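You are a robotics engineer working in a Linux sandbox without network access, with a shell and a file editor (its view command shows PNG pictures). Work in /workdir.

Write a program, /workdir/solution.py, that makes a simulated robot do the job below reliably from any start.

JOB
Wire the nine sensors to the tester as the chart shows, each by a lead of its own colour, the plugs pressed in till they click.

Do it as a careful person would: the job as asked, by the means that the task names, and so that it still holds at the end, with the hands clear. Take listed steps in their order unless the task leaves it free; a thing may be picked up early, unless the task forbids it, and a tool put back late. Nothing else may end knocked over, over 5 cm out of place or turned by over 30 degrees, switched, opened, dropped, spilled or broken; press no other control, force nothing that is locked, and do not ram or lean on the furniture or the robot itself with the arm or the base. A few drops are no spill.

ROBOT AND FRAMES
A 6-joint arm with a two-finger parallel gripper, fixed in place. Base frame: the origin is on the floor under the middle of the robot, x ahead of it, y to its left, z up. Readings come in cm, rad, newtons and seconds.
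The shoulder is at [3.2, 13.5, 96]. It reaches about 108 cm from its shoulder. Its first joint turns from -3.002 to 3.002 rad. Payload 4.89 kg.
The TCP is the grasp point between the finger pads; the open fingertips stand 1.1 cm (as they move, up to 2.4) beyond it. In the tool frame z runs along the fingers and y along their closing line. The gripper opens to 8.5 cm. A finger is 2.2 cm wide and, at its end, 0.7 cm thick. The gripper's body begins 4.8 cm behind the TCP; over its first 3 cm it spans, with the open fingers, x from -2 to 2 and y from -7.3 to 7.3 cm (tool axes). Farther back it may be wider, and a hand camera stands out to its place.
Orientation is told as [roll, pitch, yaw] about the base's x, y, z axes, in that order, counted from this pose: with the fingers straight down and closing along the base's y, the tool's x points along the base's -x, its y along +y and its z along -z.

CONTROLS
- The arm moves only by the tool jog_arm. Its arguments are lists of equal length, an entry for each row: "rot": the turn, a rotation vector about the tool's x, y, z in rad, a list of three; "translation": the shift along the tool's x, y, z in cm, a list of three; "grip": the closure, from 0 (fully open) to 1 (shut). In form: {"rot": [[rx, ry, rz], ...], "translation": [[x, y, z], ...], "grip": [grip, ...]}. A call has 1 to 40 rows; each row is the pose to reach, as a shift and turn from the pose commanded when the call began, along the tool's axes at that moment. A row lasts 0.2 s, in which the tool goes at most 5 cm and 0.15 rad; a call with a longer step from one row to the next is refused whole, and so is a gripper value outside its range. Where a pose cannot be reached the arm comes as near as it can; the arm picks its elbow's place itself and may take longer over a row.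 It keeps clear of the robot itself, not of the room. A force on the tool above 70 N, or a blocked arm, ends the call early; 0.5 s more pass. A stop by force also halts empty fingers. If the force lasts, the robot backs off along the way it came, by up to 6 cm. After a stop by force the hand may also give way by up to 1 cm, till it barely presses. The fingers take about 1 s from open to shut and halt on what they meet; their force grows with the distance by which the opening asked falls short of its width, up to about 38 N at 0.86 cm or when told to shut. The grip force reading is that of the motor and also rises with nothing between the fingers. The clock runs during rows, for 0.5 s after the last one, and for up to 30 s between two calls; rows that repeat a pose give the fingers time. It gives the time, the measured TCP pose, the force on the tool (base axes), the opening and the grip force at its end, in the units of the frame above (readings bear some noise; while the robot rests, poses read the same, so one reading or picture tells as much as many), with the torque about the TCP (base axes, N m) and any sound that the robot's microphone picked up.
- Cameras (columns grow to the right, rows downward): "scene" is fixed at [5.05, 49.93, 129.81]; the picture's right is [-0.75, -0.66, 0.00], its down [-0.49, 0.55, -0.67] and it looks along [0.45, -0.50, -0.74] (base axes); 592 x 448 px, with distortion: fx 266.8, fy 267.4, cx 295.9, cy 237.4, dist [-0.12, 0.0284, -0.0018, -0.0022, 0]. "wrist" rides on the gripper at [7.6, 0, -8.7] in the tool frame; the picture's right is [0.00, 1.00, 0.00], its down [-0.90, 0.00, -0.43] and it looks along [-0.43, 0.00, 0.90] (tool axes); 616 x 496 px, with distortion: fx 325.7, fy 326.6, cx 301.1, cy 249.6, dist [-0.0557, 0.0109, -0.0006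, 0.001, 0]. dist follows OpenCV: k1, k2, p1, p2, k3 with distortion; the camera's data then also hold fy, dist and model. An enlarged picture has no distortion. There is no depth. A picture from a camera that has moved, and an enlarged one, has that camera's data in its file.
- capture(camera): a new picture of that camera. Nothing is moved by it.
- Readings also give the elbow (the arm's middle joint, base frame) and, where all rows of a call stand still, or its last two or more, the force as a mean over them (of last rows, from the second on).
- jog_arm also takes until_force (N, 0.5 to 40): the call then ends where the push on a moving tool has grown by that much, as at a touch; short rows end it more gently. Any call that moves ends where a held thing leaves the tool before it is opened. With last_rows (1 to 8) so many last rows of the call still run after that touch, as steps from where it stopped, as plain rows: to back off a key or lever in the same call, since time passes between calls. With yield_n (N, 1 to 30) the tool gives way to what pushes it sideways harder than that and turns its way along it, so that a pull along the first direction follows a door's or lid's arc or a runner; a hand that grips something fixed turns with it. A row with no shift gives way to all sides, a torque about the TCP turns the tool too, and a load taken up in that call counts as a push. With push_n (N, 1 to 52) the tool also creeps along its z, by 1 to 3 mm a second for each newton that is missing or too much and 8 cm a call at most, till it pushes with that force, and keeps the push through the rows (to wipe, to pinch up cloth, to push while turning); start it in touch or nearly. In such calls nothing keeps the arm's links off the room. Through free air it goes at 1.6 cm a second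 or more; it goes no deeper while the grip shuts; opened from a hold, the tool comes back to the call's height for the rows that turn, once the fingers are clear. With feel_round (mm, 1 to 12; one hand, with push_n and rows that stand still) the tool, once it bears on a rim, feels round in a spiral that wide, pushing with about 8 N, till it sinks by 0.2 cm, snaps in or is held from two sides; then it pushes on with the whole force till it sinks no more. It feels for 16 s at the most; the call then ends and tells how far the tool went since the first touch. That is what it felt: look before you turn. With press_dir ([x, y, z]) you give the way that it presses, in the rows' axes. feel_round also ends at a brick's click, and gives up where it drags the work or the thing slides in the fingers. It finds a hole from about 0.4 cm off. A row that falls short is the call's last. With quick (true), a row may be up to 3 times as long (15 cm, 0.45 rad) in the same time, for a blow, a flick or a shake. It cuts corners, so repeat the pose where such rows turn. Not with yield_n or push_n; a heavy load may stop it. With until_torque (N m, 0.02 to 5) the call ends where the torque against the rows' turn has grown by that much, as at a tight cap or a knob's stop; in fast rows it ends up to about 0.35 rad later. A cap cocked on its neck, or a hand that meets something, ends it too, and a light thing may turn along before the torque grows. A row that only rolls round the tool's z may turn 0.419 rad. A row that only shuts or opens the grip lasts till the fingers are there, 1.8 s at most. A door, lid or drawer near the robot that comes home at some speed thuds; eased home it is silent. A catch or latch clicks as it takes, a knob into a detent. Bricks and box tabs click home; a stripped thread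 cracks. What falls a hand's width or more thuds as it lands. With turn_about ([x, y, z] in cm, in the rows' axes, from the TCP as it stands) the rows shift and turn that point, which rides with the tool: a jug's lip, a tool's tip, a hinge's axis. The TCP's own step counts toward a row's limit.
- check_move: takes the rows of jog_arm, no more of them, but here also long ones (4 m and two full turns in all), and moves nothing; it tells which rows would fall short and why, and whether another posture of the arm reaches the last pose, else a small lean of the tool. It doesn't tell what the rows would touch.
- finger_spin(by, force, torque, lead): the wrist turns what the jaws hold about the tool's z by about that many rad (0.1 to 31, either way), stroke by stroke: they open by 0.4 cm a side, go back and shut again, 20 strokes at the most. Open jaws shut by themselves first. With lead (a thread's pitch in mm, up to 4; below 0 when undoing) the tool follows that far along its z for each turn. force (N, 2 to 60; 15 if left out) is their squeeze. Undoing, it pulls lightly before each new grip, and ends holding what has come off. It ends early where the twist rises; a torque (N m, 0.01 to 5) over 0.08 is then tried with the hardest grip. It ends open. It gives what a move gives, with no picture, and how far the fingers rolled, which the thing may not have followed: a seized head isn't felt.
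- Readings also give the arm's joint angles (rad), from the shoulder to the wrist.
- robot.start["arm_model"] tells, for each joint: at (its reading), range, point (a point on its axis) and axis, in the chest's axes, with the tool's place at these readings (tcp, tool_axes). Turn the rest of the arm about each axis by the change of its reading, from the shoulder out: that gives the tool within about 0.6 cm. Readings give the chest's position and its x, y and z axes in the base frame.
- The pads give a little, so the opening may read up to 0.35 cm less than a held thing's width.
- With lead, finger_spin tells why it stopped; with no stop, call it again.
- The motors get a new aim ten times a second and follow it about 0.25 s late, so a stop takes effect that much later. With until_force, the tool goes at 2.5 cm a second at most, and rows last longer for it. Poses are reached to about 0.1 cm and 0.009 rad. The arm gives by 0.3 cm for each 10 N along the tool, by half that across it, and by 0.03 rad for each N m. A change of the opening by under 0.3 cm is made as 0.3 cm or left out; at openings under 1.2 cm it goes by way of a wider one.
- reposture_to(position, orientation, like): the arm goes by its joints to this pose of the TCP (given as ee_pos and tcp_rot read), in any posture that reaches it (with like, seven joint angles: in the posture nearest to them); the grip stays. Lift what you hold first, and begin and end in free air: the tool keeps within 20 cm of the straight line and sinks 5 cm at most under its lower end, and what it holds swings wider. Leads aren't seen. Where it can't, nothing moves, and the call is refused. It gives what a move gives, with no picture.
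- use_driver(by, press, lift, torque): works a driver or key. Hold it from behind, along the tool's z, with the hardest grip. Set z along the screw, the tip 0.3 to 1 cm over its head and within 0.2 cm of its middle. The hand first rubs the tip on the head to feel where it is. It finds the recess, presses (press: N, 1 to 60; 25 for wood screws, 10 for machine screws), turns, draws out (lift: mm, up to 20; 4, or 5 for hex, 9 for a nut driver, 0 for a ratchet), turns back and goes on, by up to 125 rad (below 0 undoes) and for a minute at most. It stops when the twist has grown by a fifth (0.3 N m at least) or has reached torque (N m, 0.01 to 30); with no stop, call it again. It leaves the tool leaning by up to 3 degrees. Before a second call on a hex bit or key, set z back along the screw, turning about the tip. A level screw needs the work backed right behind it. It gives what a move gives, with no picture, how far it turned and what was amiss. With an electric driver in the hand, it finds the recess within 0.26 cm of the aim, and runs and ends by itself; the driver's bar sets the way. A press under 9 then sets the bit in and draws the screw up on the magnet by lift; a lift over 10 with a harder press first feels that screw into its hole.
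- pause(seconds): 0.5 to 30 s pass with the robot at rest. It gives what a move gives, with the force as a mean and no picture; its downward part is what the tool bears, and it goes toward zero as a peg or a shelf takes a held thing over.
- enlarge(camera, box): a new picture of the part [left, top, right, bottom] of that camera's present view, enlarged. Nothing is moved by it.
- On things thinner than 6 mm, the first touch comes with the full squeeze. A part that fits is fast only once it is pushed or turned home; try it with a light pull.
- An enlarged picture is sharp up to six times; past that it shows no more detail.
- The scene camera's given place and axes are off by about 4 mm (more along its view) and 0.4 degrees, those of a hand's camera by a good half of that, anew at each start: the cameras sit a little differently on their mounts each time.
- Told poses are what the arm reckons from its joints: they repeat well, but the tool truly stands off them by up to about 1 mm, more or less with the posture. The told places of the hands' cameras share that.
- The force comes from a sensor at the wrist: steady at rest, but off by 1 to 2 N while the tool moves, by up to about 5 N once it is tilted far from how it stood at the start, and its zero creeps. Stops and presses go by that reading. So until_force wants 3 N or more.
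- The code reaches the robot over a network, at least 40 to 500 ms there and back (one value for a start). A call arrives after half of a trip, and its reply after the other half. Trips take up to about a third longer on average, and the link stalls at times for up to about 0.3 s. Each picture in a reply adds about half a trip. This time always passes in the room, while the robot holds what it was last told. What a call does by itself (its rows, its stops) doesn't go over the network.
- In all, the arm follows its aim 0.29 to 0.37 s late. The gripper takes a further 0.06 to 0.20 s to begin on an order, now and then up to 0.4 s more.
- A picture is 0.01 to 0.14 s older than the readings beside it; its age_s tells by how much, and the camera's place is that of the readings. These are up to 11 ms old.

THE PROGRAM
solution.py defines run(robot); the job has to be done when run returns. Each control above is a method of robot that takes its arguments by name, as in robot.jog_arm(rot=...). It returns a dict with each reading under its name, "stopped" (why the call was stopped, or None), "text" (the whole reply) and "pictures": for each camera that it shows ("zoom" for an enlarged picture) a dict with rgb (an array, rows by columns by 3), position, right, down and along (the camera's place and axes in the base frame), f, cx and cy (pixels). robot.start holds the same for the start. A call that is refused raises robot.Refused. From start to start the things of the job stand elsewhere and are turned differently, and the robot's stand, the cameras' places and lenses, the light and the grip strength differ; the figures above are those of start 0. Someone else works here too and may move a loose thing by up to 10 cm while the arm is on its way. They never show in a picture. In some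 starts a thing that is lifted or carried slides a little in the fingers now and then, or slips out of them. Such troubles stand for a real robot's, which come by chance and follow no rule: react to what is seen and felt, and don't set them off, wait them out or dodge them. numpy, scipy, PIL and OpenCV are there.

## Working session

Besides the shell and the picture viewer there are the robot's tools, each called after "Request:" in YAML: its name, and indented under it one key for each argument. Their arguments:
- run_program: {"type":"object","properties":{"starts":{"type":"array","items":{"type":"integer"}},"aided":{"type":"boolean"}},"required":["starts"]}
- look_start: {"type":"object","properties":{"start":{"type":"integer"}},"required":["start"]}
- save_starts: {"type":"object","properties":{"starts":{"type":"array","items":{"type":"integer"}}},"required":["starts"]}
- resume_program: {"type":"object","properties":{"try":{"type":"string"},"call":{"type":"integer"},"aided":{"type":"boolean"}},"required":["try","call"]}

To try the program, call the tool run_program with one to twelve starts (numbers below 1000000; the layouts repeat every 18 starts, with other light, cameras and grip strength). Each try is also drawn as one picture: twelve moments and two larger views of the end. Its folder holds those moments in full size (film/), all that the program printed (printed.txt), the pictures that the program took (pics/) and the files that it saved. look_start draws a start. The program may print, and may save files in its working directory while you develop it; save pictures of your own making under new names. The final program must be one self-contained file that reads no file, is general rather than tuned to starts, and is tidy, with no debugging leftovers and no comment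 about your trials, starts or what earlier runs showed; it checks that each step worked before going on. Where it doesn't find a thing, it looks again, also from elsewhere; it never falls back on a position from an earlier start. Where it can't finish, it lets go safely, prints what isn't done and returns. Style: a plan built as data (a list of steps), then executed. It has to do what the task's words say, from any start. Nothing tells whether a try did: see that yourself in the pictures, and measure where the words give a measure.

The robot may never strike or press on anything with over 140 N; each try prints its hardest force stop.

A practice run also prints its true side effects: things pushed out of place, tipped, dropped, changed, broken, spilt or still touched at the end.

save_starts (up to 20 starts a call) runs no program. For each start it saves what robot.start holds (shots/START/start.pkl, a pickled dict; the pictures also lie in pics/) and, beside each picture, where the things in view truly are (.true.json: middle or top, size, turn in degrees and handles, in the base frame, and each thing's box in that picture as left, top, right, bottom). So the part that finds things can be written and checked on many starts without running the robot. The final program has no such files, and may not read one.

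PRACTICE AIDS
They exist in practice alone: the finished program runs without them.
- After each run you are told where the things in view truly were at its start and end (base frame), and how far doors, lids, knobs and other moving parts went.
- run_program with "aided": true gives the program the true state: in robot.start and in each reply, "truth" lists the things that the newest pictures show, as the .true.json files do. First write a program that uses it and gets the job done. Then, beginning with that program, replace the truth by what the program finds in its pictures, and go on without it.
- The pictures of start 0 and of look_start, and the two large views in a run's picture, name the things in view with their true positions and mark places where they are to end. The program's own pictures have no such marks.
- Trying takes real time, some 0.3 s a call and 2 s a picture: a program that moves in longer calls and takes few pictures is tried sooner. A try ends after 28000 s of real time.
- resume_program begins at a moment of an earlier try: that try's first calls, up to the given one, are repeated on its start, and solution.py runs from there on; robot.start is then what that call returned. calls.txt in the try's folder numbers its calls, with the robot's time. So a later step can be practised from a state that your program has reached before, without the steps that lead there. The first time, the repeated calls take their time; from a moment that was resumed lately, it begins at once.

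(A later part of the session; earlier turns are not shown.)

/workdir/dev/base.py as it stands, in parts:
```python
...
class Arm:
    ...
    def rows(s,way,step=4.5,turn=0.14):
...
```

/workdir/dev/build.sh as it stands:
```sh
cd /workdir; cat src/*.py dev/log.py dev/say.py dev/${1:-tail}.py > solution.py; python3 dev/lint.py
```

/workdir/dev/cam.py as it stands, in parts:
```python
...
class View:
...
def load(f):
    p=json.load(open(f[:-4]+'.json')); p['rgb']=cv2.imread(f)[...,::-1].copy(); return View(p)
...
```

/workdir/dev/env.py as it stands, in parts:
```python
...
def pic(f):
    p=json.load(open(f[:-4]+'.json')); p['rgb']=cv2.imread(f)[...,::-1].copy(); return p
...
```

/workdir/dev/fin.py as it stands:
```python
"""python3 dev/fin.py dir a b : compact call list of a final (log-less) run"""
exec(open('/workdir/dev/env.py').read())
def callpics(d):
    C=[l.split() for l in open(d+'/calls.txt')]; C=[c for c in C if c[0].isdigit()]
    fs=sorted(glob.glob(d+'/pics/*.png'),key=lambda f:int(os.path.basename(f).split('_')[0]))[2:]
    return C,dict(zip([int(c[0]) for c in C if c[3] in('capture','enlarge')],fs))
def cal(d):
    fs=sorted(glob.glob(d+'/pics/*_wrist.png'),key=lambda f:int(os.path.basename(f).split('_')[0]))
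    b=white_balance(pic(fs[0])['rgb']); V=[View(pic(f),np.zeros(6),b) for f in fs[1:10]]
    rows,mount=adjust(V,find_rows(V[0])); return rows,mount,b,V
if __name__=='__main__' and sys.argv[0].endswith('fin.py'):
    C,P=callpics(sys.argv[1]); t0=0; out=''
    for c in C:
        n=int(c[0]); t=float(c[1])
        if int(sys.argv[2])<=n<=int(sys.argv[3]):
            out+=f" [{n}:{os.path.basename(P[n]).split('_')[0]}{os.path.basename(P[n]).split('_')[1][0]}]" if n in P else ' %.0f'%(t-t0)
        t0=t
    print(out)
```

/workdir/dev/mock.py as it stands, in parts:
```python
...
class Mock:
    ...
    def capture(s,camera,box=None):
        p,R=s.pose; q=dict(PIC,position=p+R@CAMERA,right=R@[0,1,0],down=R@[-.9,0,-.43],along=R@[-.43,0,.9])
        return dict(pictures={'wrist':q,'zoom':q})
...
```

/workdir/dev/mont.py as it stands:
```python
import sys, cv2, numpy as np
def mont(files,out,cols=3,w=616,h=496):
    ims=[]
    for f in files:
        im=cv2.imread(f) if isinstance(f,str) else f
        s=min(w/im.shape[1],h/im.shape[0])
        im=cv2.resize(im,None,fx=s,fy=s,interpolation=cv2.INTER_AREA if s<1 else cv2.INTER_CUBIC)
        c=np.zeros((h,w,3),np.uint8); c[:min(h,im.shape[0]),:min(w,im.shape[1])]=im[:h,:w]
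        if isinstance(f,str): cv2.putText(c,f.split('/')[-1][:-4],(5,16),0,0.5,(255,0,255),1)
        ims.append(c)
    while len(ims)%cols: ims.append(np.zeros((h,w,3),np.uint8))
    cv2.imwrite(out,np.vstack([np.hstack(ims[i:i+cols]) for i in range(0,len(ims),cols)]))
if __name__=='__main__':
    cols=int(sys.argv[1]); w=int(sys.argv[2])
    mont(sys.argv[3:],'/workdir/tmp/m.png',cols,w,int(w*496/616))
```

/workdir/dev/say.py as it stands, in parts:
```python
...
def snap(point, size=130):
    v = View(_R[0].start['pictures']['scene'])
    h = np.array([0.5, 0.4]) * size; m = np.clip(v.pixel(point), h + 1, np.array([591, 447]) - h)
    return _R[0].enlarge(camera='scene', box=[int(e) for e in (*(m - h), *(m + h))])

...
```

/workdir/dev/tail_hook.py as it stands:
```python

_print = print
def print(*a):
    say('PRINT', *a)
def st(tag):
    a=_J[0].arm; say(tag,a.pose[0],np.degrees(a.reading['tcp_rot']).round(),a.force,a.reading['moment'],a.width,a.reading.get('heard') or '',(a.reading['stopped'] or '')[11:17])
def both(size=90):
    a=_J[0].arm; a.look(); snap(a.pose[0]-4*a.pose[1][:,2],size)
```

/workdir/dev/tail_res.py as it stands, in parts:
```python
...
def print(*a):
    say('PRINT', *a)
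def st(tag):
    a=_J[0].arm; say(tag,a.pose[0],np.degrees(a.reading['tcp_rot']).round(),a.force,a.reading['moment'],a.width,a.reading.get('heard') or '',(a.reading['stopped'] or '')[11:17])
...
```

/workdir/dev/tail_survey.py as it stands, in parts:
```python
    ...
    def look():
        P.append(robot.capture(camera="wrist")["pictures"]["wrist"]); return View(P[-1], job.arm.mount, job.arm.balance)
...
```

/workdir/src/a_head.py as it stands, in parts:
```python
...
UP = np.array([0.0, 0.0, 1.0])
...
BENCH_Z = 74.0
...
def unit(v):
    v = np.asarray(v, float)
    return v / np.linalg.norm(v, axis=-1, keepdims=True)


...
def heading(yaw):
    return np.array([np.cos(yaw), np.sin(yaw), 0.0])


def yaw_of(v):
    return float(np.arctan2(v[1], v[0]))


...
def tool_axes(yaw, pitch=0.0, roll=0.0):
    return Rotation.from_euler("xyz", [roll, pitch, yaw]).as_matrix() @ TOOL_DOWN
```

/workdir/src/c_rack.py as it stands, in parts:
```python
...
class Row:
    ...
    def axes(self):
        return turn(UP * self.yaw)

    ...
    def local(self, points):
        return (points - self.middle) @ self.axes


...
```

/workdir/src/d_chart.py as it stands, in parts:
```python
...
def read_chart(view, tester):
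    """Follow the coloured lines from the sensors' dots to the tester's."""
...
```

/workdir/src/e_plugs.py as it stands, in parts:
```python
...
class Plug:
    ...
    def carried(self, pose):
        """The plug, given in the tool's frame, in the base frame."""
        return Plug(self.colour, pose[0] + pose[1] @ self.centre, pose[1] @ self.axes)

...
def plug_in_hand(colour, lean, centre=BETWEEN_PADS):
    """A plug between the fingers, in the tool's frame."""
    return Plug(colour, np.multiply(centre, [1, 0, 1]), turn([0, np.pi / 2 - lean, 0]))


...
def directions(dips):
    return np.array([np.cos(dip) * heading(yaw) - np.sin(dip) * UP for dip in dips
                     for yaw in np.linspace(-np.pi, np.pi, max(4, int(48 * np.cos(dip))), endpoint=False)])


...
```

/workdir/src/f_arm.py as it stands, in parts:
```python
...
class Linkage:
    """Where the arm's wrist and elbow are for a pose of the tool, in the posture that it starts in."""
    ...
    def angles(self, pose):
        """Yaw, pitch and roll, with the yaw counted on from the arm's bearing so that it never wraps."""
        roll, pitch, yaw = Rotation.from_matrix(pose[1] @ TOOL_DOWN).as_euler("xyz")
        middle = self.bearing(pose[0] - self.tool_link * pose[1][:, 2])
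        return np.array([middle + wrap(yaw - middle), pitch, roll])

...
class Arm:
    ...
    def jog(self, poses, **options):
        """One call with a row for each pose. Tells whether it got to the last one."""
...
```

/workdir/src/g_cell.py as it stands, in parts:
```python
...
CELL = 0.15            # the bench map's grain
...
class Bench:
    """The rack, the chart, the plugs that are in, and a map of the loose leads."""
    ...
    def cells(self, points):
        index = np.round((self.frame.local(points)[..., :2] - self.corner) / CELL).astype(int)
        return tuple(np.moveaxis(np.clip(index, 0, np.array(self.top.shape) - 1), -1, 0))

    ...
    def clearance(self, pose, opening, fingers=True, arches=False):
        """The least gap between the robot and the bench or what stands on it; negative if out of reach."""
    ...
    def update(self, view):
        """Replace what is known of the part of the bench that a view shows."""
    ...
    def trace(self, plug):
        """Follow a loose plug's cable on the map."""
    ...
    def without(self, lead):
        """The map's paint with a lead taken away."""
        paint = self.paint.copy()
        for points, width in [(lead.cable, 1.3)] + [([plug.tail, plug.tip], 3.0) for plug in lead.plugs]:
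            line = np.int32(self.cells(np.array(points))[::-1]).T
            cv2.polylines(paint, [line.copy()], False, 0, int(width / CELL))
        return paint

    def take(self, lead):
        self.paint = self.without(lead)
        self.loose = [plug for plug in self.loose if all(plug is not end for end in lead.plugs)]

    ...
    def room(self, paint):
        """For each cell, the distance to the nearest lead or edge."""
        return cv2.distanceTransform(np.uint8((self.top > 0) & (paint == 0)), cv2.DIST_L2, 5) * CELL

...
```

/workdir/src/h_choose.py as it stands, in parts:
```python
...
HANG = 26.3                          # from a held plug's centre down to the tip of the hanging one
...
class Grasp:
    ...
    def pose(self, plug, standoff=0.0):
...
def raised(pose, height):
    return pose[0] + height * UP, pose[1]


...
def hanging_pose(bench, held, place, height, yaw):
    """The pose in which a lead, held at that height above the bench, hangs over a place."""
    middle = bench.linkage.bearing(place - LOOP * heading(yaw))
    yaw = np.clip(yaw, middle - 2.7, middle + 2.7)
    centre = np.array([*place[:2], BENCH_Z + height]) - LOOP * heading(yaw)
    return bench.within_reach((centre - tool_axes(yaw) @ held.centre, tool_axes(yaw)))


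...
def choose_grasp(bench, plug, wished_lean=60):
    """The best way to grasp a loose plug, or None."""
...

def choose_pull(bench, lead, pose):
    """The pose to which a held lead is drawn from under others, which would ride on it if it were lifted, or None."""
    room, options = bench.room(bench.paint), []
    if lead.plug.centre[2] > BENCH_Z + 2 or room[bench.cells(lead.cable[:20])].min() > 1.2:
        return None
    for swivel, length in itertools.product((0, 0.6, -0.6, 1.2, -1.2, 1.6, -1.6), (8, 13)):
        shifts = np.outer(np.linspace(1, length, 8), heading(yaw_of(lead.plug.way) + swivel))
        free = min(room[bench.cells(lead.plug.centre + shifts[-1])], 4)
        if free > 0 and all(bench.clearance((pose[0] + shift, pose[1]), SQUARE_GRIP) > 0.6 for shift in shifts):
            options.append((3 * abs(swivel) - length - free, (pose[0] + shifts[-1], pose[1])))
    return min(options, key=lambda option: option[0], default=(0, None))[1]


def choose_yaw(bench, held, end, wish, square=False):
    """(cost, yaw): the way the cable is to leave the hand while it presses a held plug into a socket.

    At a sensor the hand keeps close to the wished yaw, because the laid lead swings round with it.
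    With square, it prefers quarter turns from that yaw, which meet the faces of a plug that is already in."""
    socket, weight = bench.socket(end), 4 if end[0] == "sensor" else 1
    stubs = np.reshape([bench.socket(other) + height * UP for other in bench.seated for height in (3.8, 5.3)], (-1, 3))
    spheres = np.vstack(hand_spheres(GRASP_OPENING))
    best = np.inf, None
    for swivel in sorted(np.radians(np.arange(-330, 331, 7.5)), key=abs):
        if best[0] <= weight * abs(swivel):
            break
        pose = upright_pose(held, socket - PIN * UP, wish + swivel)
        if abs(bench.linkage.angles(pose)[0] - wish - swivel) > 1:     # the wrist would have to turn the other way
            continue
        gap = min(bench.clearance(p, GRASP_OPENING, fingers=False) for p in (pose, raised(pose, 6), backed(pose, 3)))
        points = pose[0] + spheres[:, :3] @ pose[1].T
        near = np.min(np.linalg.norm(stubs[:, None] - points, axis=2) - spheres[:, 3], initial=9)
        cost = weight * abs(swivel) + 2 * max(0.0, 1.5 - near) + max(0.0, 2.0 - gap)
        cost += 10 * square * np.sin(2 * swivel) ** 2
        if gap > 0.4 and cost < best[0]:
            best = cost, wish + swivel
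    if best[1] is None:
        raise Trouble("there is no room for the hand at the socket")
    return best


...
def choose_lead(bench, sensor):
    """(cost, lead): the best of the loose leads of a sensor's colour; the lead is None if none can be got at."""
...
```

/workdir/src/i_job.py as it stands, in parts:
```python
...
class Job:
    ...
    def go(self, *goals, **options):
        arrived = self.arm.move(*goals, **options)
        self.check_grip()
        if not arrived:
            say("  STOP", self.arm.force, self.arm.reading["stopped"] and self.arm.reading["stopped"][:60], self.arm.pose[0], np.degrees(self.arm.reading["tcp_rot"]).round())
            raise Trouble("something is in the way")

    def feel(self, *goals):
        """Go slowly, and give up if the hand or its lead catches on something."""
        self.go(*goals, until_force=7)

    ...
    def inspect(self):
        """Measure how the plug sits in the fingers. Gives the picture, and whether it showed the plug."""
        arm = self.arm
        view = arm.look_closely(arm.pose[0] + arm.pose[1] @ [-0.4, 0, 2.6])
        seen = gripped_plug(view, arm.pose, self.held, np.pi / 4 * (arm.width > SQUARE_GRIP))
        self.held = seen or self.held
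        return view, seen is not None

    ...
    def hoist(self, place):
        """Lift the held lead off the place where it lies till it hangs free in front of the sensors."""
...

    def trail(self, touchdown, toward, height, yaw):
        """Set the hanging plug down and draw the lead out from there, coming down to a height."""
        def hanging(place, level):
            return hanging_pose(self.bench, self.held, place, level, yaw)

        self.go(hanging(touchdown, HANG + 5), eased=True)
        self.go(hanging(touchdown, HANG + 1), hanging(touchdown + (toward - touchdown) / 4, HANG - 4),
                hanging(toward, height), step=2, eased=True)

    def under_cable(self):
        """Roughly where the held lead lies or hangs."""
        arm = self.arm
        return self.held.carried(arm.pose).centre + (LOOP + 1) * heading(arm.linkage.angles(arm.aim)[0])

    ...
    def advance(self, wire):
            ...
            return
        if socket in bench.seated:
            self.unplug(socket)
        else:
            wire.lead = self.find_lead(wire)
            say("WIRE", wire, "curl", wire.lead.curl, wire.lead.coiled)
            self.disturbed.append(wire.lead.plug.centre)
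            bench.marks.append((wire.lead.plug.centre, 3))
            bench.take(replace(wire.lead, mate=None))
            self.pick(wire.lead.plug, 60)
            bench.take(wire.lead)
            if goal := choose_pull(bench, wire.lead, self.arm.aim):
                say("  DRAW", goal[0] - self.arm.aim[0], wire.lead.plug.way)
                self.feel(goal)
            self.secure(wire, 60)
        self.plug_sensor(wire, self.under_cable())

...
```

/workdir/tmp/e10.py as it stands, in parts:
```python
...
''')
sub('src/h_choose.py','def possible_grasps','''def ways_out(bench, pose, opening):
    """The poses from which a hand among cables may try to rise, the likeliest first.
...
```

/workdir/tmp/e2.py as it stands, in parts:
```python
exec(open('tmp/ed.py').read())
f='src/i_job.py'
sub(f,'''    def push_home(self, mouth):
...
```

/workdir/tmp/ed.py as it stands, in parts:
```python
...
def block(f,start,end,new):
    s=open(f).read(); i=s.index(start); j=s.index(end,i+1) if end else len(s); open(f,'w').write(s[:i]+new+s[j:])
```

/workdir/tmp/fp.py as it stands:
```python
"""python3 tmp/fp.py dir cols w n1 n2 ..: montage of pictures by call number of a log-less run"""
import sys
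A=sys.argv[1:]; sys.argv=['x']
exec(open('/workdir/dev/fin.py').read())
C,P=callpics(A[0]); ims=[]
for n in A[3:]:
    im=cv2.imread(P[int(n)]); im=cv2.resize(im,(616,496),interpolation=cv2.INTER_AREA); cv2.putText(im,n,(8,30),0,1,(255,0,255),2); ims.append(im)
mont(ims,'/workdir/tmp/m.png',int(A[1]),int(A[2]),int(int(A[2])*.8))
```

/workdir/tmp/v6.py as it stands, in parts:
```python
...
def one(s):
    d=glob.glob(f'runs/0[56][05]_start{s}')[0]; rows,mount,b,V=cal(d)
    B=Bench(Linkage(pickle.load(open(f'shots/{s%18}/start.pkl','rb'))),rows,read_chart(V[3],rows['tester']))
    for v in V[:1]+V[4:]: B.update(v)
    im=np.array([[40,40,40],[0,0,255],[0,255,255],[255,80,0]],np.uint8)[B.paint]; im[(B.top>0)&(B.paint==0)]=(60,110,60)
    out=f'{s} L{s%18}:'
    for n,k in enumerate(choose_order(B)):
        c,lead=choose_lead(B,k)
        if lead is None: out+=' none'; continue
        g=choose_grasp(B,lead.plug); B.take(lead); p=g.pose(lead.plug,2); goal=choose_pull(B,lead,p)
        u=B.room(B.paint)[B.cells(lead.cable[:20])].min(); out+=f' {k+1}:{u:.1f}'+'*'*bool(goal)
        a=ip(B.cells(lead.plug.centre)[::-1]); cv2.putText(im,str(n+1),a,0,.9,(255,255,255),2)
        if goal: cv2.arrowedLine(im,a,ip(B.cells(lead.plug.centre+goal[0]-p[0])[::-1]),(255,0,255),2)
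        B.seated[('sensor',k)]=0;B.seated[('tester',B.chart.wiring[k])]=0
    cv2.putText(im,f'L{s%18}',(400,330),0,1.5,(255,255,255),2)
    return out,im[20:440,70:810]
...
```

View /workdir/tmp/m.png

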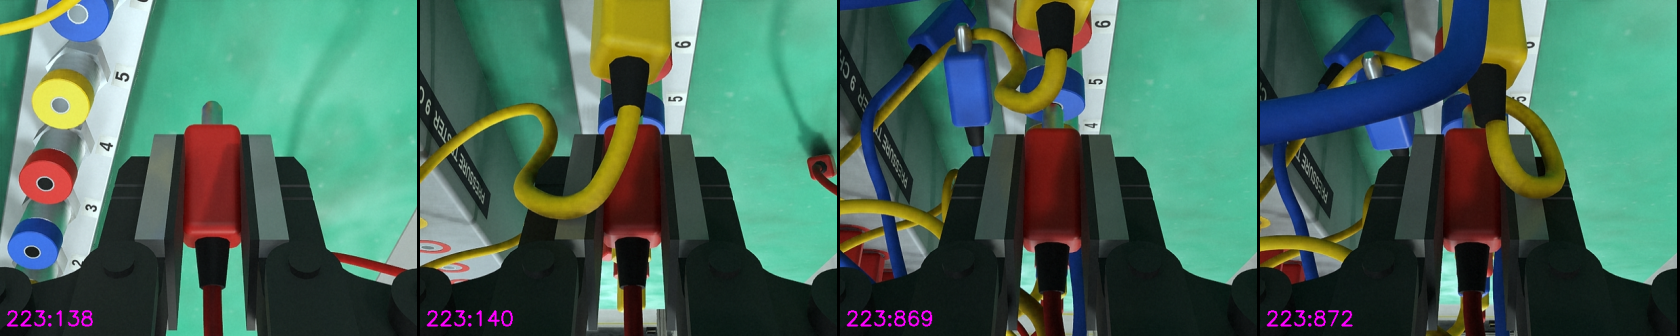

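```bash
cd /workdir && sed -i "s|d=glob.glob(f'runs/0\[56\]\[05\]_start{s}')\[0\]|d=sorted(glob.glob(f'runs/*_start{s}'))[0]|" tmp/v6.py && time python3 tmp/v6.py
```

```text
206 L8: 5:3.3 8:3.8 3:3.6 9:14.9 6:13.8 2:0.0* 7:1.0* 1:3.8 4:13.1
207 L9: 2:0.7* 7:2.7 1:13.5 4:12.0 8:2.9 5:5.9 3:4.2 9:6.1 6:12.3
208 L10: 5:0.9* 3:2.5 8:1.8 2:2.3 7:7.8 1:18.1 9:6.8 6:18.5 4:6.2
209 L11: 2:10.8 7:1.4 1:7.0 8:1.3 4:18.2 5:0.7* 3:9.0 9:0.7* 6:16.2
210 L12: 5:3.7 8:3.2 2:2.4 3:4.3 9:8.7 6:20.4 7:5.6 1:9.8 4:12.6
211 L13: 2:0.7* 7:1.5 8:1.4 1:7.7 4:19.8 5:3.1 3:3.0 9:14.2 6:5.9
212 L14: 2:8.1 7:1.7 8:0.7* 5:4.2 1:0.7* 3:4.2 9:8.1 6:20.9 4:0.7*
213 L15: 5:0.0* 8:3.7 3:0.7* 2:9.7 9:12.8 6:13.8 7:0.0* 1:9.2 4:13.9
214 L16: 2:5.0 7:0.7* 8:0.5* 1:1.3 4:9.1 5:4.8 3:6.9 9:6.5 6:21.6
215 L17: 2:2.7 7:2.0 8:0.0* 5:0.0* 1:3.0 4:0.6* 3:3.8 9:0.8* 6:19.1
216 L0: 2:6.9 7:1.4 8:6.6 5:1.6 3:7.4 9:14.2 6:12.8 1:3.6 4:2.4
217 L1: 5:4.8 8:4.0 2:4.8 3:1.7 9:5.4 6:13.5 7:5.5 1:3.4 4:1.3
218 L2: 5:2.9 8:3.5 3:2.1 2:3.8 9:1.9 6:10.5 7:4.2 1:6.2 4:1.0*
219 L3: 5:5.6 8:1.5 2:1.3 3:5.3 9:0.6* 6:20.9 7:6.8 1:10.4 4:11.2
220 L4: 5:0.8* 3:2.6 9:9.9 8:4.9 2:3.9 7:10.0 6:14.6 1:7.3 4:19.7
221 L5: 2:2.1 7:0.0* 8:1.3 5:6.9 3:11.2 9:1.8 1:15.9 4:12.6 6:15.0
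222 L6: 8:9.4 5:2.9 3:2.4 2:8.0 9:5.4 6:2.7 7:5.0 1:3.2 4:8.6
223 L7: 8:3.0 2:6.3 7:0.3* 1:2.6 4:19.8 5:0.9* 3:2.7 9:0.6* 6:0.7*
real	4m28.828s
user	8m1.271s
sys	0m3.674s
```

View /workdir/tmp/m.png

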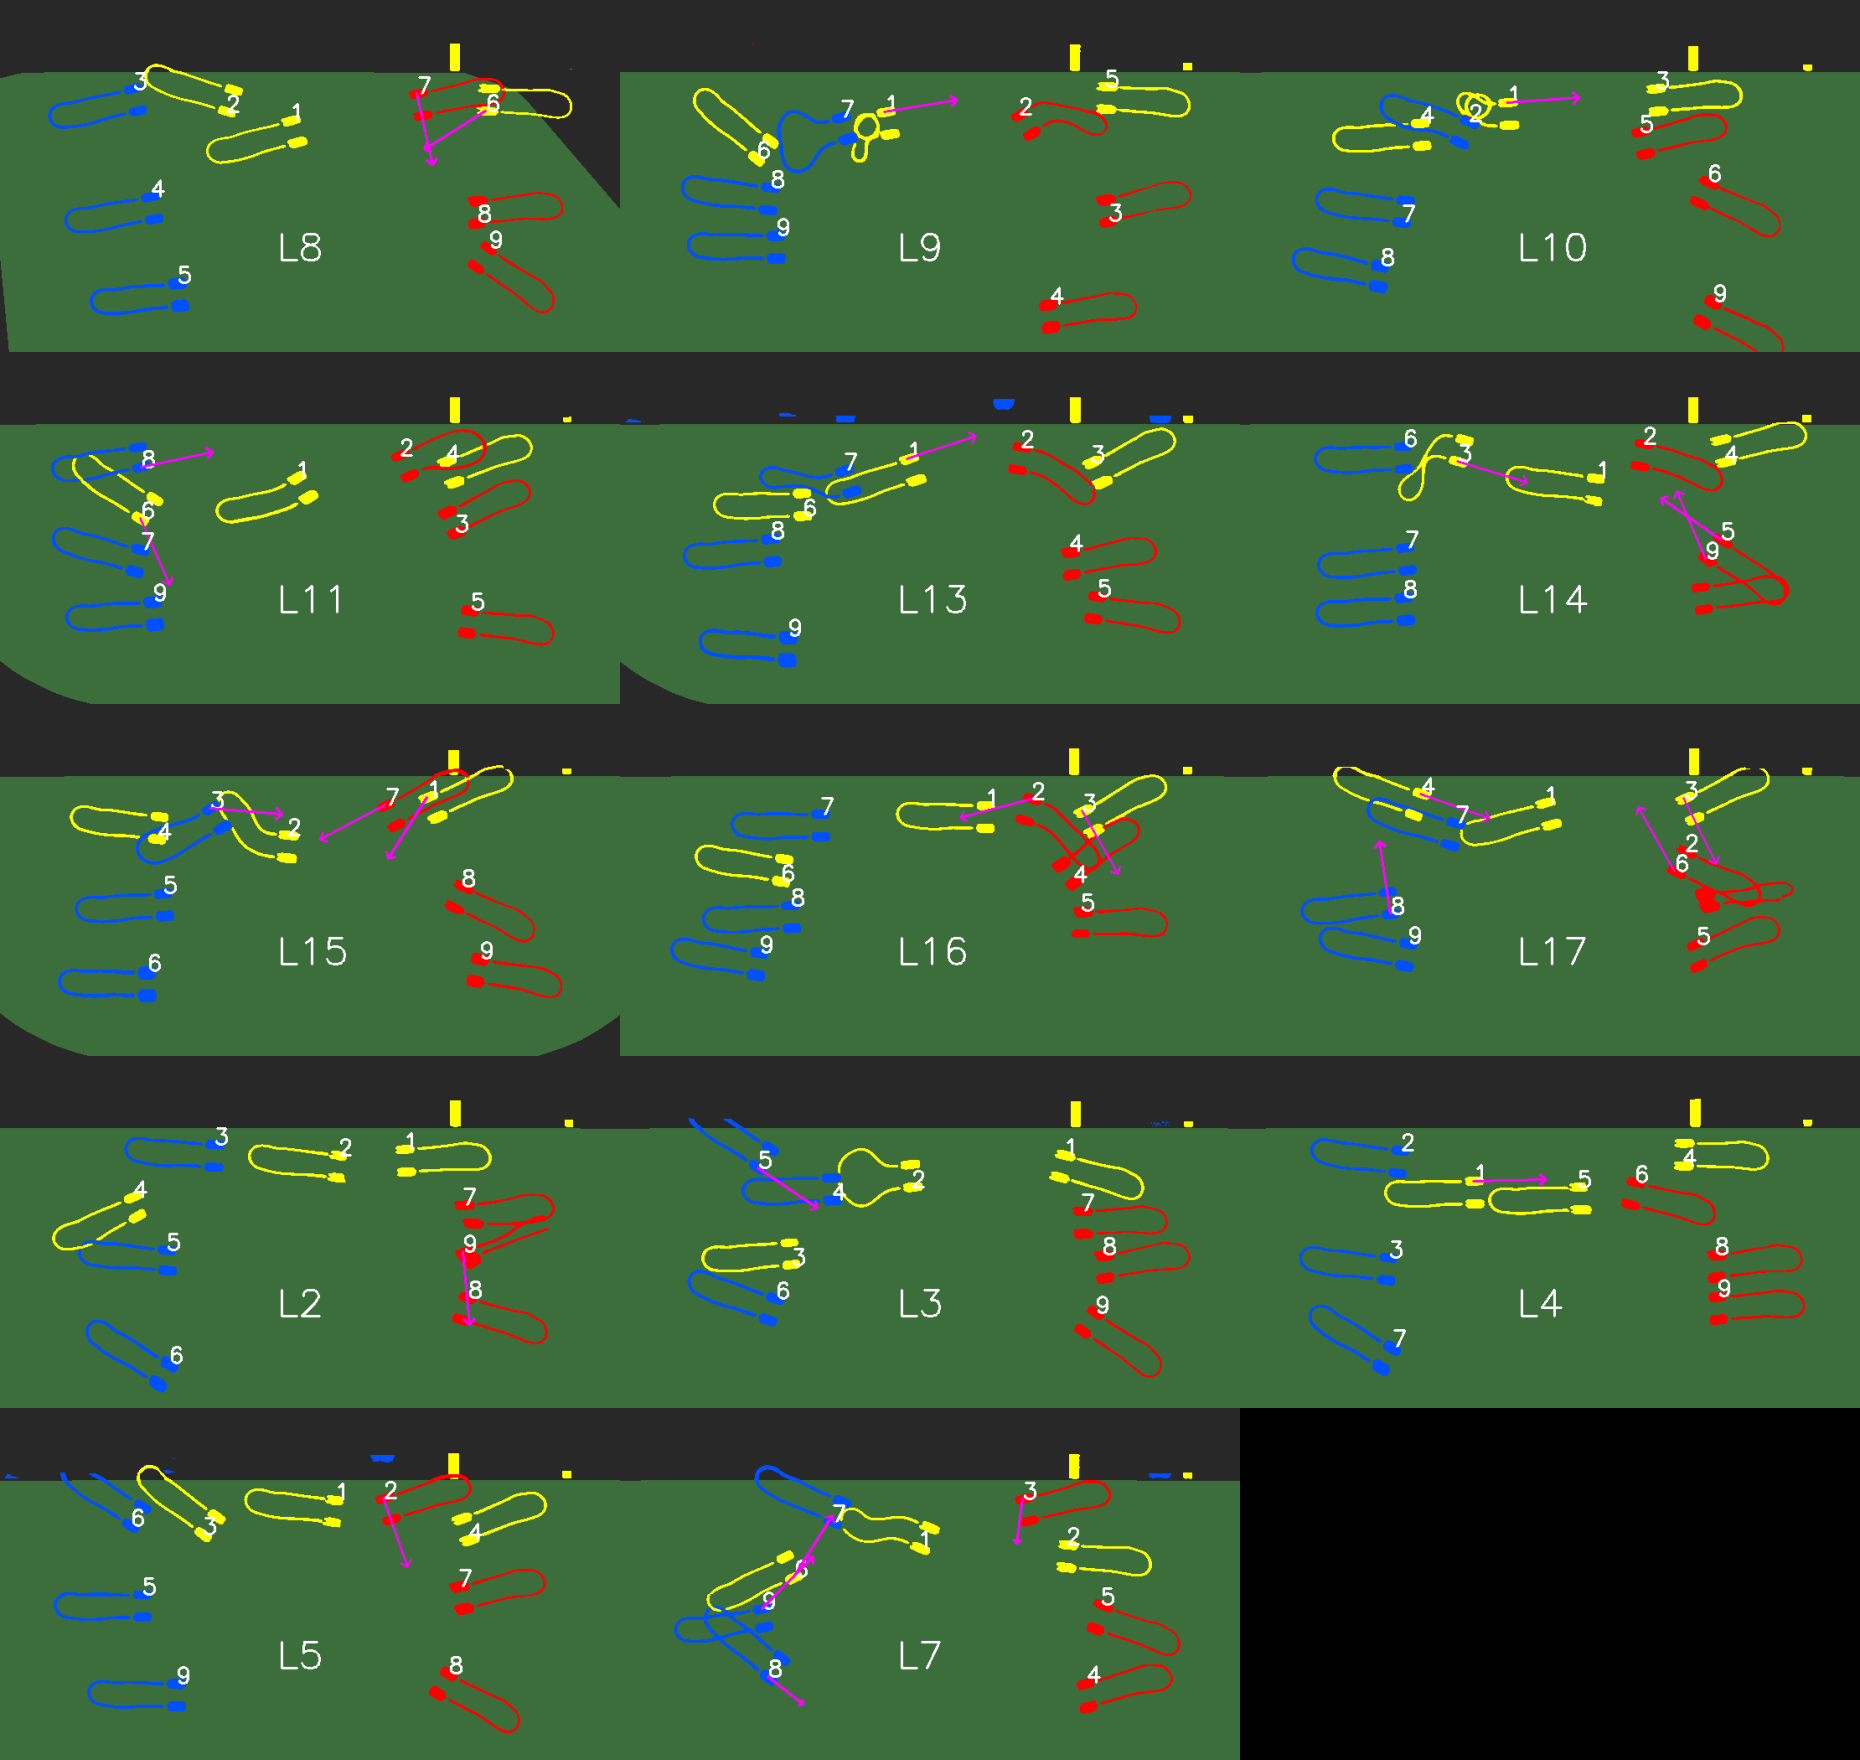

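```bash
cd /workdir && python3 - <<'E'
from tmp.ed import *
g='src/h_choose.py'
sub(g,'''    if lead.plug.centre[2] > BENCH_Z + 2 or room[bench.cells(lead.cable[:20])].min() > 1.2:
        return None
''','''    near = bench.paint[bench.cells(lead.cable[2:11, None] + 0.9 * directions([0]))]
    if lead.coiled or lead.plug.centre[2] > BENCH_Z + 2 or not near.any():
        return None
''')
E
cat > dev/hookcases.txt <<'E'
[('060_start223', 323, {('sensor', 7): 0.0, ('tester', 4): 0.0, ('sensor', 1): 0.0, ('tester', 3): 0.0,('sensor', 6): 0.0, ('tester', 2): 0.0,('sensor', 4): 0.0, ('tester', 5): 0.0,('sensor', 2): 0.0, ('tester', 6): 0.0})]
E
cat > tmp/v7.py <<'E'
import sys
sys.argv=['x']
exec(open('/workdir/dev/fin.py').read())
say=lambda *a:None
d='runs/060_start223'; rows,mount,b,V=cal(d); C,P=callpics(d)
B=Bench(Linkage(pickle.load(open(f'shots/7/start.pkl','rb'))),rows,read_chart(V[3],rows['tester']))
for v in V[:1]+V[4:]: B.update(v)
B.paint[:]=0; B.loose=[]
B.update(View(pic(P[300]),mount,b))
for p in B.loose:
    l=B.trace(p); S=copy.copy(B); S.take(l); g=choose_grasp(B,p); print(p.centre,p.way,len(l.cable),l.mate is not None,g and g.cost, g and choose_pull(S,l,g.pose(p,2)))
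print(choose_lead(B,8)[1].plug.centre)
for n in (295,303,309,319,323): v=View(pic(P[n])); print(n,v.position+v.axes@[0,3.1,11.1])
E
python3 tmp/v7.py; python3 tmp/fp.py runs/060_start223 3 500 292 295 300
```

```text
[ 83.05 -21.49  74.7 ] [-0.68  0.73 -0.  ] 32 True 9.0 (array([ 71.37, -26.7 ,  78.82]), array([[-0.66,  0.73, -0.18],
       [ 0.71,  0.68,  0.19],
       [ 0.26,  0.  , -0.97]]))
[ 82.3  -23.25  74.7 ] [-0.84  0.54 -0.  ] 31 True 9.0 (array([ 69.82, -23.91,  78.82]), array([[-0.81,  0.54, -0.22],
       [ 0.53,  0.84,  0.14],
       [ 0.26,  0.  , -0.97]]))
[ 87.03 -27.78  74.7 ] [ 0.92 -0.38 -0.  ] 16 False 1.98 (array([ 97.27, -32.52,  78.5 ]), array([[ 0.57, -0.11,  0.81],
       [-0.06, -0.99, -0.09],
       [ 0.82,  0.  , -0.57]]))
[ 87.03 -27.78  74.7 ]
295 [ 89.46 -26.63  78.39]
303 [ 85.21 -27.61  78.55]
309 [ 90.7  -29.29  79.77]
319 [ 83.86 -30.85  78.52]
323 [ 83.84 -30.84  78.52]
```

View /workdir/tmp/m.png

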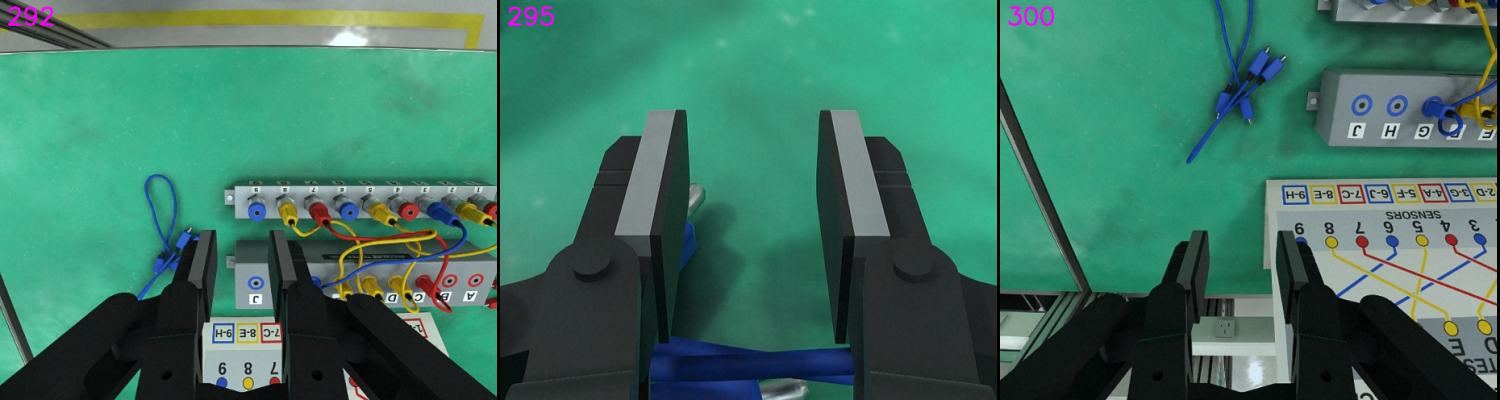

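```bash
cd /workdir && python3 - <<'E'
from tmp.ed import *
g='src/h_choose.py'
sub(g,'''heading(yaw_of(lead.plug.way) + swivel))
        free = min(room[bench.cells(lead.plug.centre + shifts[-1])], 4)
''','''heading(yaw_of(pose[1][:, 0]) + swivel))
        free = min(room[bench.cells(pose[0] + shifts[-1])], 4)
''')
E
cat > tmp/body15.py <<'E'
def body(job):
    arm,bench=job.arm,job.bench
    job.held=plug_in_hand('blue',0.9); job.inspect(); p=job.held.carried(arm.pose)
    goal=(arm.aim[0]+13*heading(yaw_of(arm.aim[1][:,0])),arm.aim[1]); say(p.way,goal[0],bench.clearance(goal,1.6))
    snap(p.centre,100); job.feel(goal); snap(p.centre,100); arm.look()
    job.hoist(job.under_cable()); job.inspect(); arm.look(); arm.robot.capture(camera='scene')
E
python3 dev/mkhook.py tmp/body15.py
```

```text
(no output)
```

Request:
resume_program:
  try: "060_start223"
  call: 323
  aided: true

```text
start 223: the program ran to its end; ended at 905 s after 11 calls; force stops 0; side effects: pt lead8 b is still touched; picture: runs/067_start223/film.png
truly, at the start (base frame, cm): red lead middle [58.6, 30.0, 74.3]; red plug middle [58.7, 20.6, 74.7], turned -78.0 degrees; red plug middle [62.6, 21.5, 74.7], turned -42.0 degrees; yellow lead middle [69.7, 37.4, 74.3]; yellow plug middle [66.9, 28.4, 74.7], turned -97.0 degrees; yellow plug middle [70.9, 28.0, 74.7], turned -60.0 degrees; blue lead middle [57.1, -21.3, 74.3]; blue plug middle [59.2, -12.1, 74.7], turned -23.0 degrees; blue plug middle [62.8, -13.7, 74.7], turned 9.0 degrees; red lead middle [82.9, 42.7, 74.3]; red plug middle [77.6, 34.6, 74.7], turned 64.0 degrees; red plug middle [81.8, 33.6, 74.7], turned -137.0 degrees; yellow lead middle [63.6, -6.1, 74.3]; yellow plug middle [63.8, 3.4, 74.7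], turned -81.0 degrees; yellow plug middle [67.5, 1.8, 74.7], turned -69.0 degrees; blue lead middle [81.6, -35.1, 74.7]
truly, at the end (base frame, cm): red lead middle [79.1, 5.4, 86.8]; red plug middle [75.5, -4.0, 82.0], turned -91.0 degrees; red plug middle [86.0, 12.0, 82.4], turned 79.0 degrees; yellow lead middle [81.1, 10.5, 83.7]; yellow plug middle [75.5, 16.0, 82.0], turned -105.0 degrees; yellow plug middle [86.0, 8.0, 82.4], turned 173.0 degrees; blue lead middle [82.0, 2.1, 84.9]; blue plug middle [86.0, -4.0, 82.4], turned 86.0 degrees; blue plug middle [75.6, 11.9, 82.1], turned 75.0 degrees; red lead middle [82.9, 42.7, 74.3]; red plug middle [77.6, 34.6, 74.7], turned 64.0 degrees; red plug middle [81.8, 33.6, 74.7], turned -137.0 degrees; yellow lead middle [80.5, -0.6, 82.6]; yellow plug middle [86.0, 4.0, 82.4], turned -19.0 degrees; yellow plug middle [75.5, -8.1, 82.1], turned 74.0 degrees; blue lead middle [66.3, -33.7, 90.6]
```

```bash
cd /workdir; d=$(ls -d runs/* | tail -1); cut -c1-220 $d/say.txt; python3 dev/mont.py 3 520 $(ls $d/pics/*.png | tail -6)
```

```text
   2   876     4   held (array([-0.28,  0.04,  2.53]), 45.7) 0.99 0.38
   2   876     4 [ 0.96 -0.21  0.16] [ 96.67 -33.44  78.49] 2.28
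   9   904    70   held (array([-0.27,  0.03,  2.56]), 45.7) 0.99 0.99
```

View /workdir/tmp/m.png

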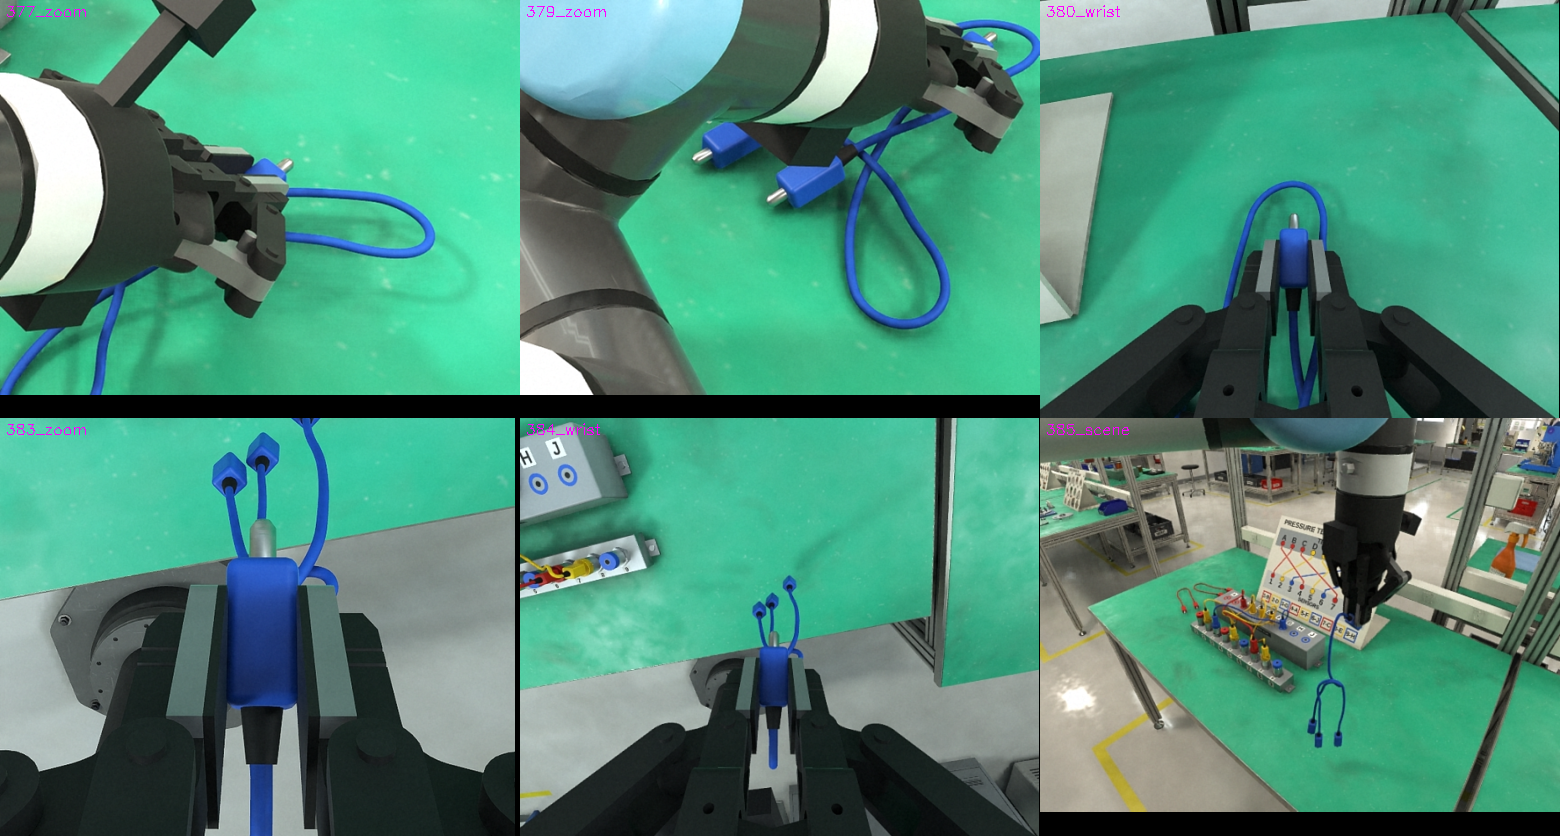

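```bash
cd /workdir && cat > tmp/body15.py <<'E'
def body(job):
    arm,bench=job.arm,job.bench
    job.held=plug_in_hand('blue',0.9); job.inspect(); p=job.held.carried(arm.pose)
    S=lambda: snap(arm.pose[0]-16*UP,230)
    yaw=arm.linkage.angles(arm.aim)[0]
    ax=tool_axes(yaw,1.3); c=p.centre*[1,1,0]+(BENCH_Z+18)*UP+8*heading(yaw+np.pi)
    goal=(c-ax@job.held.centre,ax); say(bench.clearance(goal,1.6),bench.clearance(raised(goal,16),1.6))
    job.feel(goal); S()
    arm.jog([raised(goal,h) for h in (5,-3,5,-3,5,-3,5,-3,0)],quick=True); st('shake'); S()
    goal=raised(goal,12); job.feel(goal); S()
    for i in range(3):
        arm.jog([raised(goal,h) for h in (10,-3,10,-3,10,-3,10,-3,4)],quick=True); st('shake'); S()
    job.inspect()
E
python3 dev/mkhook.py tmp/body15.py
```

```text
(no output)
```

Request:
resume_program:
  try: "060_start223"
  call: 323
  aided: true

```text
start 223: the program ran to its end; ended at 904 s after 15 calls; force stops 0; side effects: pt lead8 b is still touched; picture: runs/068_start223/film.png
truly, at the start (base frame, cm): red lead middle [58.6, 30.0, 74.3]; red plug middle [58.7, 20.6, 74.7], turned -78.0 degrees; red plug middle [62.6, 21.5, 74.7], turned -42.0 degrees; yellow lead middle [69.7, 37.4, 74.3]; yellow plug middle [66.9, 28.4, 74.7], turned -97.0 degrees; yellow plug middle [70.9, 28.0, 74.7], turned -60.0 degrees; blue lead middle [57.1, -21.3, 74.3]; blue plug middle [59.2, -12.1, 74.7], turned -23.0 degrees; blue plug middle [62.8, -13.7, 74.7], turned 9.0 degrees; red lead middle [82.9, 42.7, 74.3]; red plug middle [77.6, 34.6, 74.7], turned 64.0 degrees; red plug middle [81.8, 33.6, 74.7], turned -137.0 degrees; yellow lead middle [63.6, -6.1, 74.3]; yellow plug middle [63.8, 3.4, 74.7], turned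 -81.0 degrees; yellow plug middle [67.5, 1.8, 74.7], turned -69.0 degrees; blue lead middle [81.6, -35.1, 74.7]
truly, at the end (base frame, cm): red lead middle [79.1, 5.4, 86.8]; red plug middle [86.0, 12.0, 82.4], turned 79.0 degrees; yellow lead middle [81.1, 10.5, 83.7]; yellow plug middle [86.0, 8.0, 82.4], turned 173.0 degrees; blue lead middle [82.0, 2.1, 84.9]; red lead middle [82.9, 42.7, 74.3]; yellow lead middle [80.5, -0.6, 82.6]; yellow plug middle [86.0, 4.0, 82.4], turned -19.0 degrees; blue lead middle [88.4, -39.6, 75.7]; blue plug middle [87.0, -30.5, 74.8], turned -167.0 degrees; blue plug middle [88.7, -30.6, 74.7], turned -178.0 degrees; red lead middle [91.5, 41.0, 74.3]; red plug middle [95.8, 32.3, 74.7], turned 101.0 degrees; blue lead middle [88.8, -31.2, 94.7]; blue plug middle [86.9, -31.2, 79.2], turned 37.0 degrees; blue plug middle [93.5, -32.8, 108.0], turned 168.0 degrees
```

```bash
cd /workdir; d=$(ls -d runs/* | tail -1); cut -c1-220 $d/say.txt; python3 dev/mont.py 3 520 $(ls $d/pics/*.png | tail -7 | head -6)
```

```text
   2   876     4   held (array([-0.3 ,  0.01,  2.55]), 45.7) 0.99 0.35
   2   876     4 -99.0 -99.0
   5   888    30 shake [ 91.39 -32.33  93.02] [  0.  74. 168.] [4.1 2.6 0.2] [-0.08, 0.34, -0.46] 1.4  
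   9   897    50 shake [ 91.36 -32.34 108.99] [  0.  74. 168.] [4.4 2.2 1.1] [-0.04, 0.47, -0.4] 1.4  
  11   900    57 shake [ 91.27 -32.34 109.01] [  0.  74. 168.] [4.3 2.9 0.9] [-0.06, 0.44, -0.51] 1.4  
  13   903    64 shake [ 91.28 -32.36 108.98] [  0.  74. 168.] [4.  2.5 0.3] [-0.06, 0.35, -0.43] 1.4  
  15   903    66   held (array([-0.29,  0.  ,  2.55]), 45.8) 1.0 1.0
```

View /workdir/tmp/m.png

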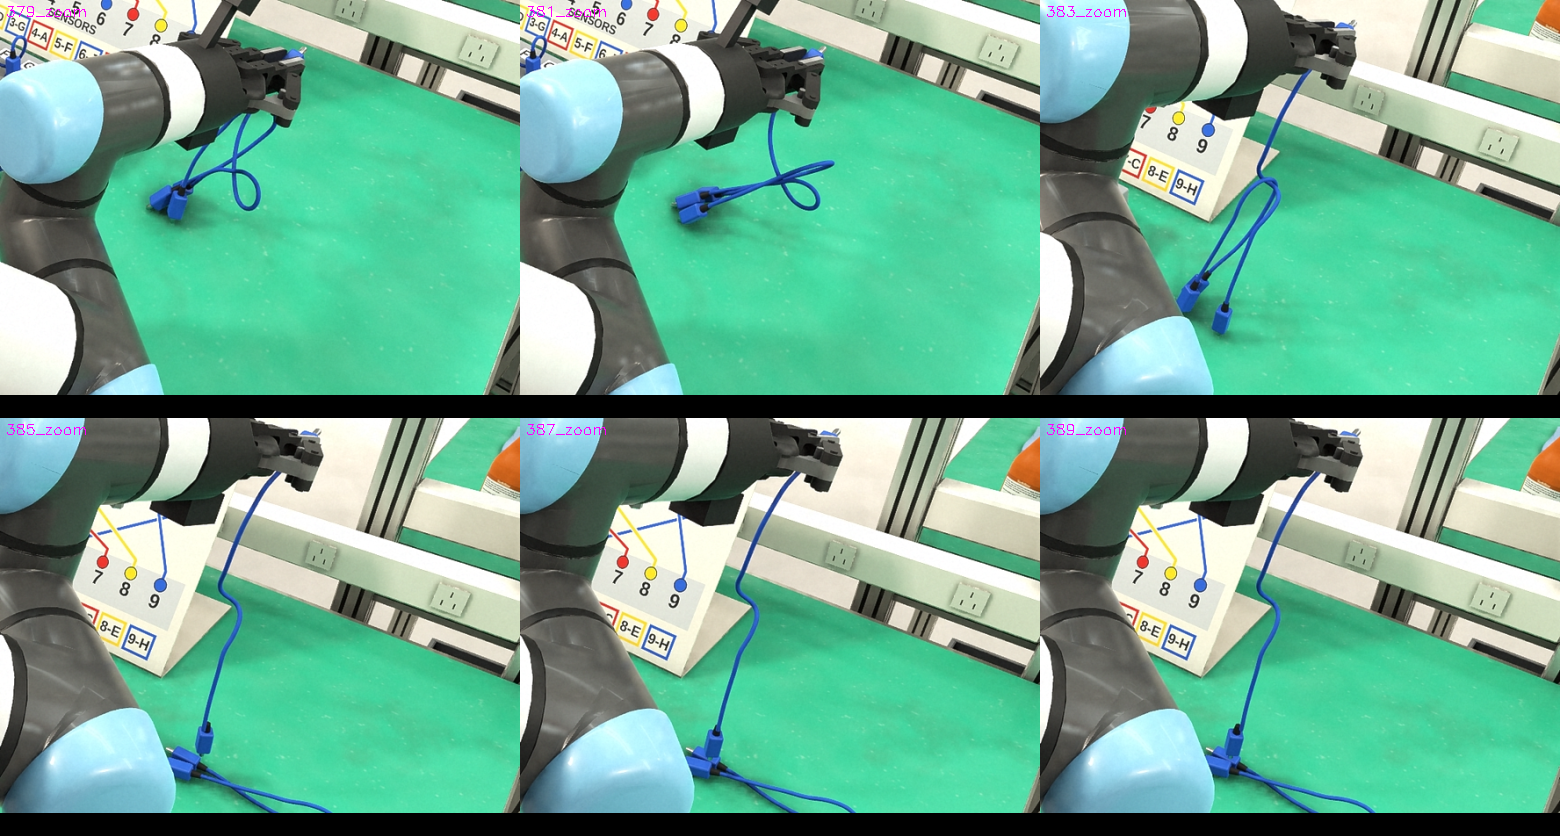

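```bash
cd /workdir && python3 - <<'E'
from tmp.ed import *
g='src/h_choose.py'; f='src/i_job.py'
block(g,'def choose_pull(','def choose_yaw(','')
sub(f,'''            if goal := choose_pull(bench, wire.lead, self.arm.aim):
                say("  DRAW", goal[0] - self.arm.aim[0], wire.lead.plug.way)
                self.feel(goal)
''','''            if crossed:
                self.shake_off()
''')
sub(f,'''            bench.take(replace(wire.lead, mate=None))
''','''            crossed = bench.crossed(wire.lead)
            bench.take(replace(wire.lead, mate=None))
''')
sub(f,'''    def trail(self''','''    def shake_off(self):
        """Shake the held lead low over the bench beside the rack, to be rid of another that may ride on it."""
        arm, bench = self.arm, self.bench
        self.hoist(self.under_cable())
        place = bench.place(-3, np.copysign(34, bench.frame.local(self.under_cable())[1]), HANG + 5)
        yaw = arm.linkage.angles(arm.aim)[0]
        upright = hanging_pose(bench, self.held, place, HANG + 5, yaw)
        for pitch, swivel in itertools.product((1.3, 1.0), (0, 0.4, -0.4, 0.8, -0.8, 1.2, -1.2)):
            axes = tool_axes(yaw + swivel, pitch)     # with the pin up, the cable slopes away from the hand
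            pose = place - 3 * heading(yaw + swivel) - axes @ self.held.centre, axes
            if all(bench.clearance(p, arm.width) > 4 for p in arm.linkage.rows([upright, pose, raised(pose, 13)])):
                self.disturbed.append(place)
                self.go(upright, pose, eased=True)
                snap(place - 16 * UP, 230)
                arm.jog([raised(pose, height) for height in (13, 0) * 6 + (0,)], quick=True)
                say("  SHAKE", pitch, swivel, arm.reading["stopped"], arm.reading.get("heard"))
                snap(place - 16 * UP, 230)
                self.go(upright, eased=True)
                return
        say("  NOSHAKE")

    def trail(self''')
sub('src/g_cell.py','''    def take(self, lead):''','''    def crossed(self, lead):
        """Whether another lead runs over or under this one."""
        line = np.vstack([np.linspace(lead.plug.tip, lead.plug.tail, 10)[:-1], lead.cable])
        across = np.multiply.outer(np.arange(0.8, 1.9, CELL), np.cross(UP, unit(np.gradient(line, axis=0))))
        others = self.without(lead)
        return all(others[self.cells(line + side * across)].any() for side in (-1, 1))

    def take(self, lead):''')
sub('tmp/v6.py',"B.take(lead); p=g.pose(lead.plug,2); goal=choose_pull(B,lead,p)","goal=B.crossed(lead); B.take(lead)")
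sub('tmp/v6.py',"cv2.arrowedLine(im,a,ip(B.cells(lead.plug.centre+goal[0]-p[0])[::-1]),(255,0,255),2)","cv2.circle(im,a,20,(255,0,255),2)")
E
cat > tmp/body15.py <<'E'
def body(job):
    arm,bench=job.arm,job.bench
    job.held=plug_in_hand('blue',0.9); job.inspect()
    job.shake_off(); job.inspect(); job.hoist(job.under_cable()); arm.look(); arm.robot.capture(camera='scene')
E
python3 dev/mkhook.py tmp/body15.py; (python3 tmp/v6.py > tmp/v6.txt 2>&1; cp tmp/m.png tmp/m6.png) &
```

```text
(no output)
```

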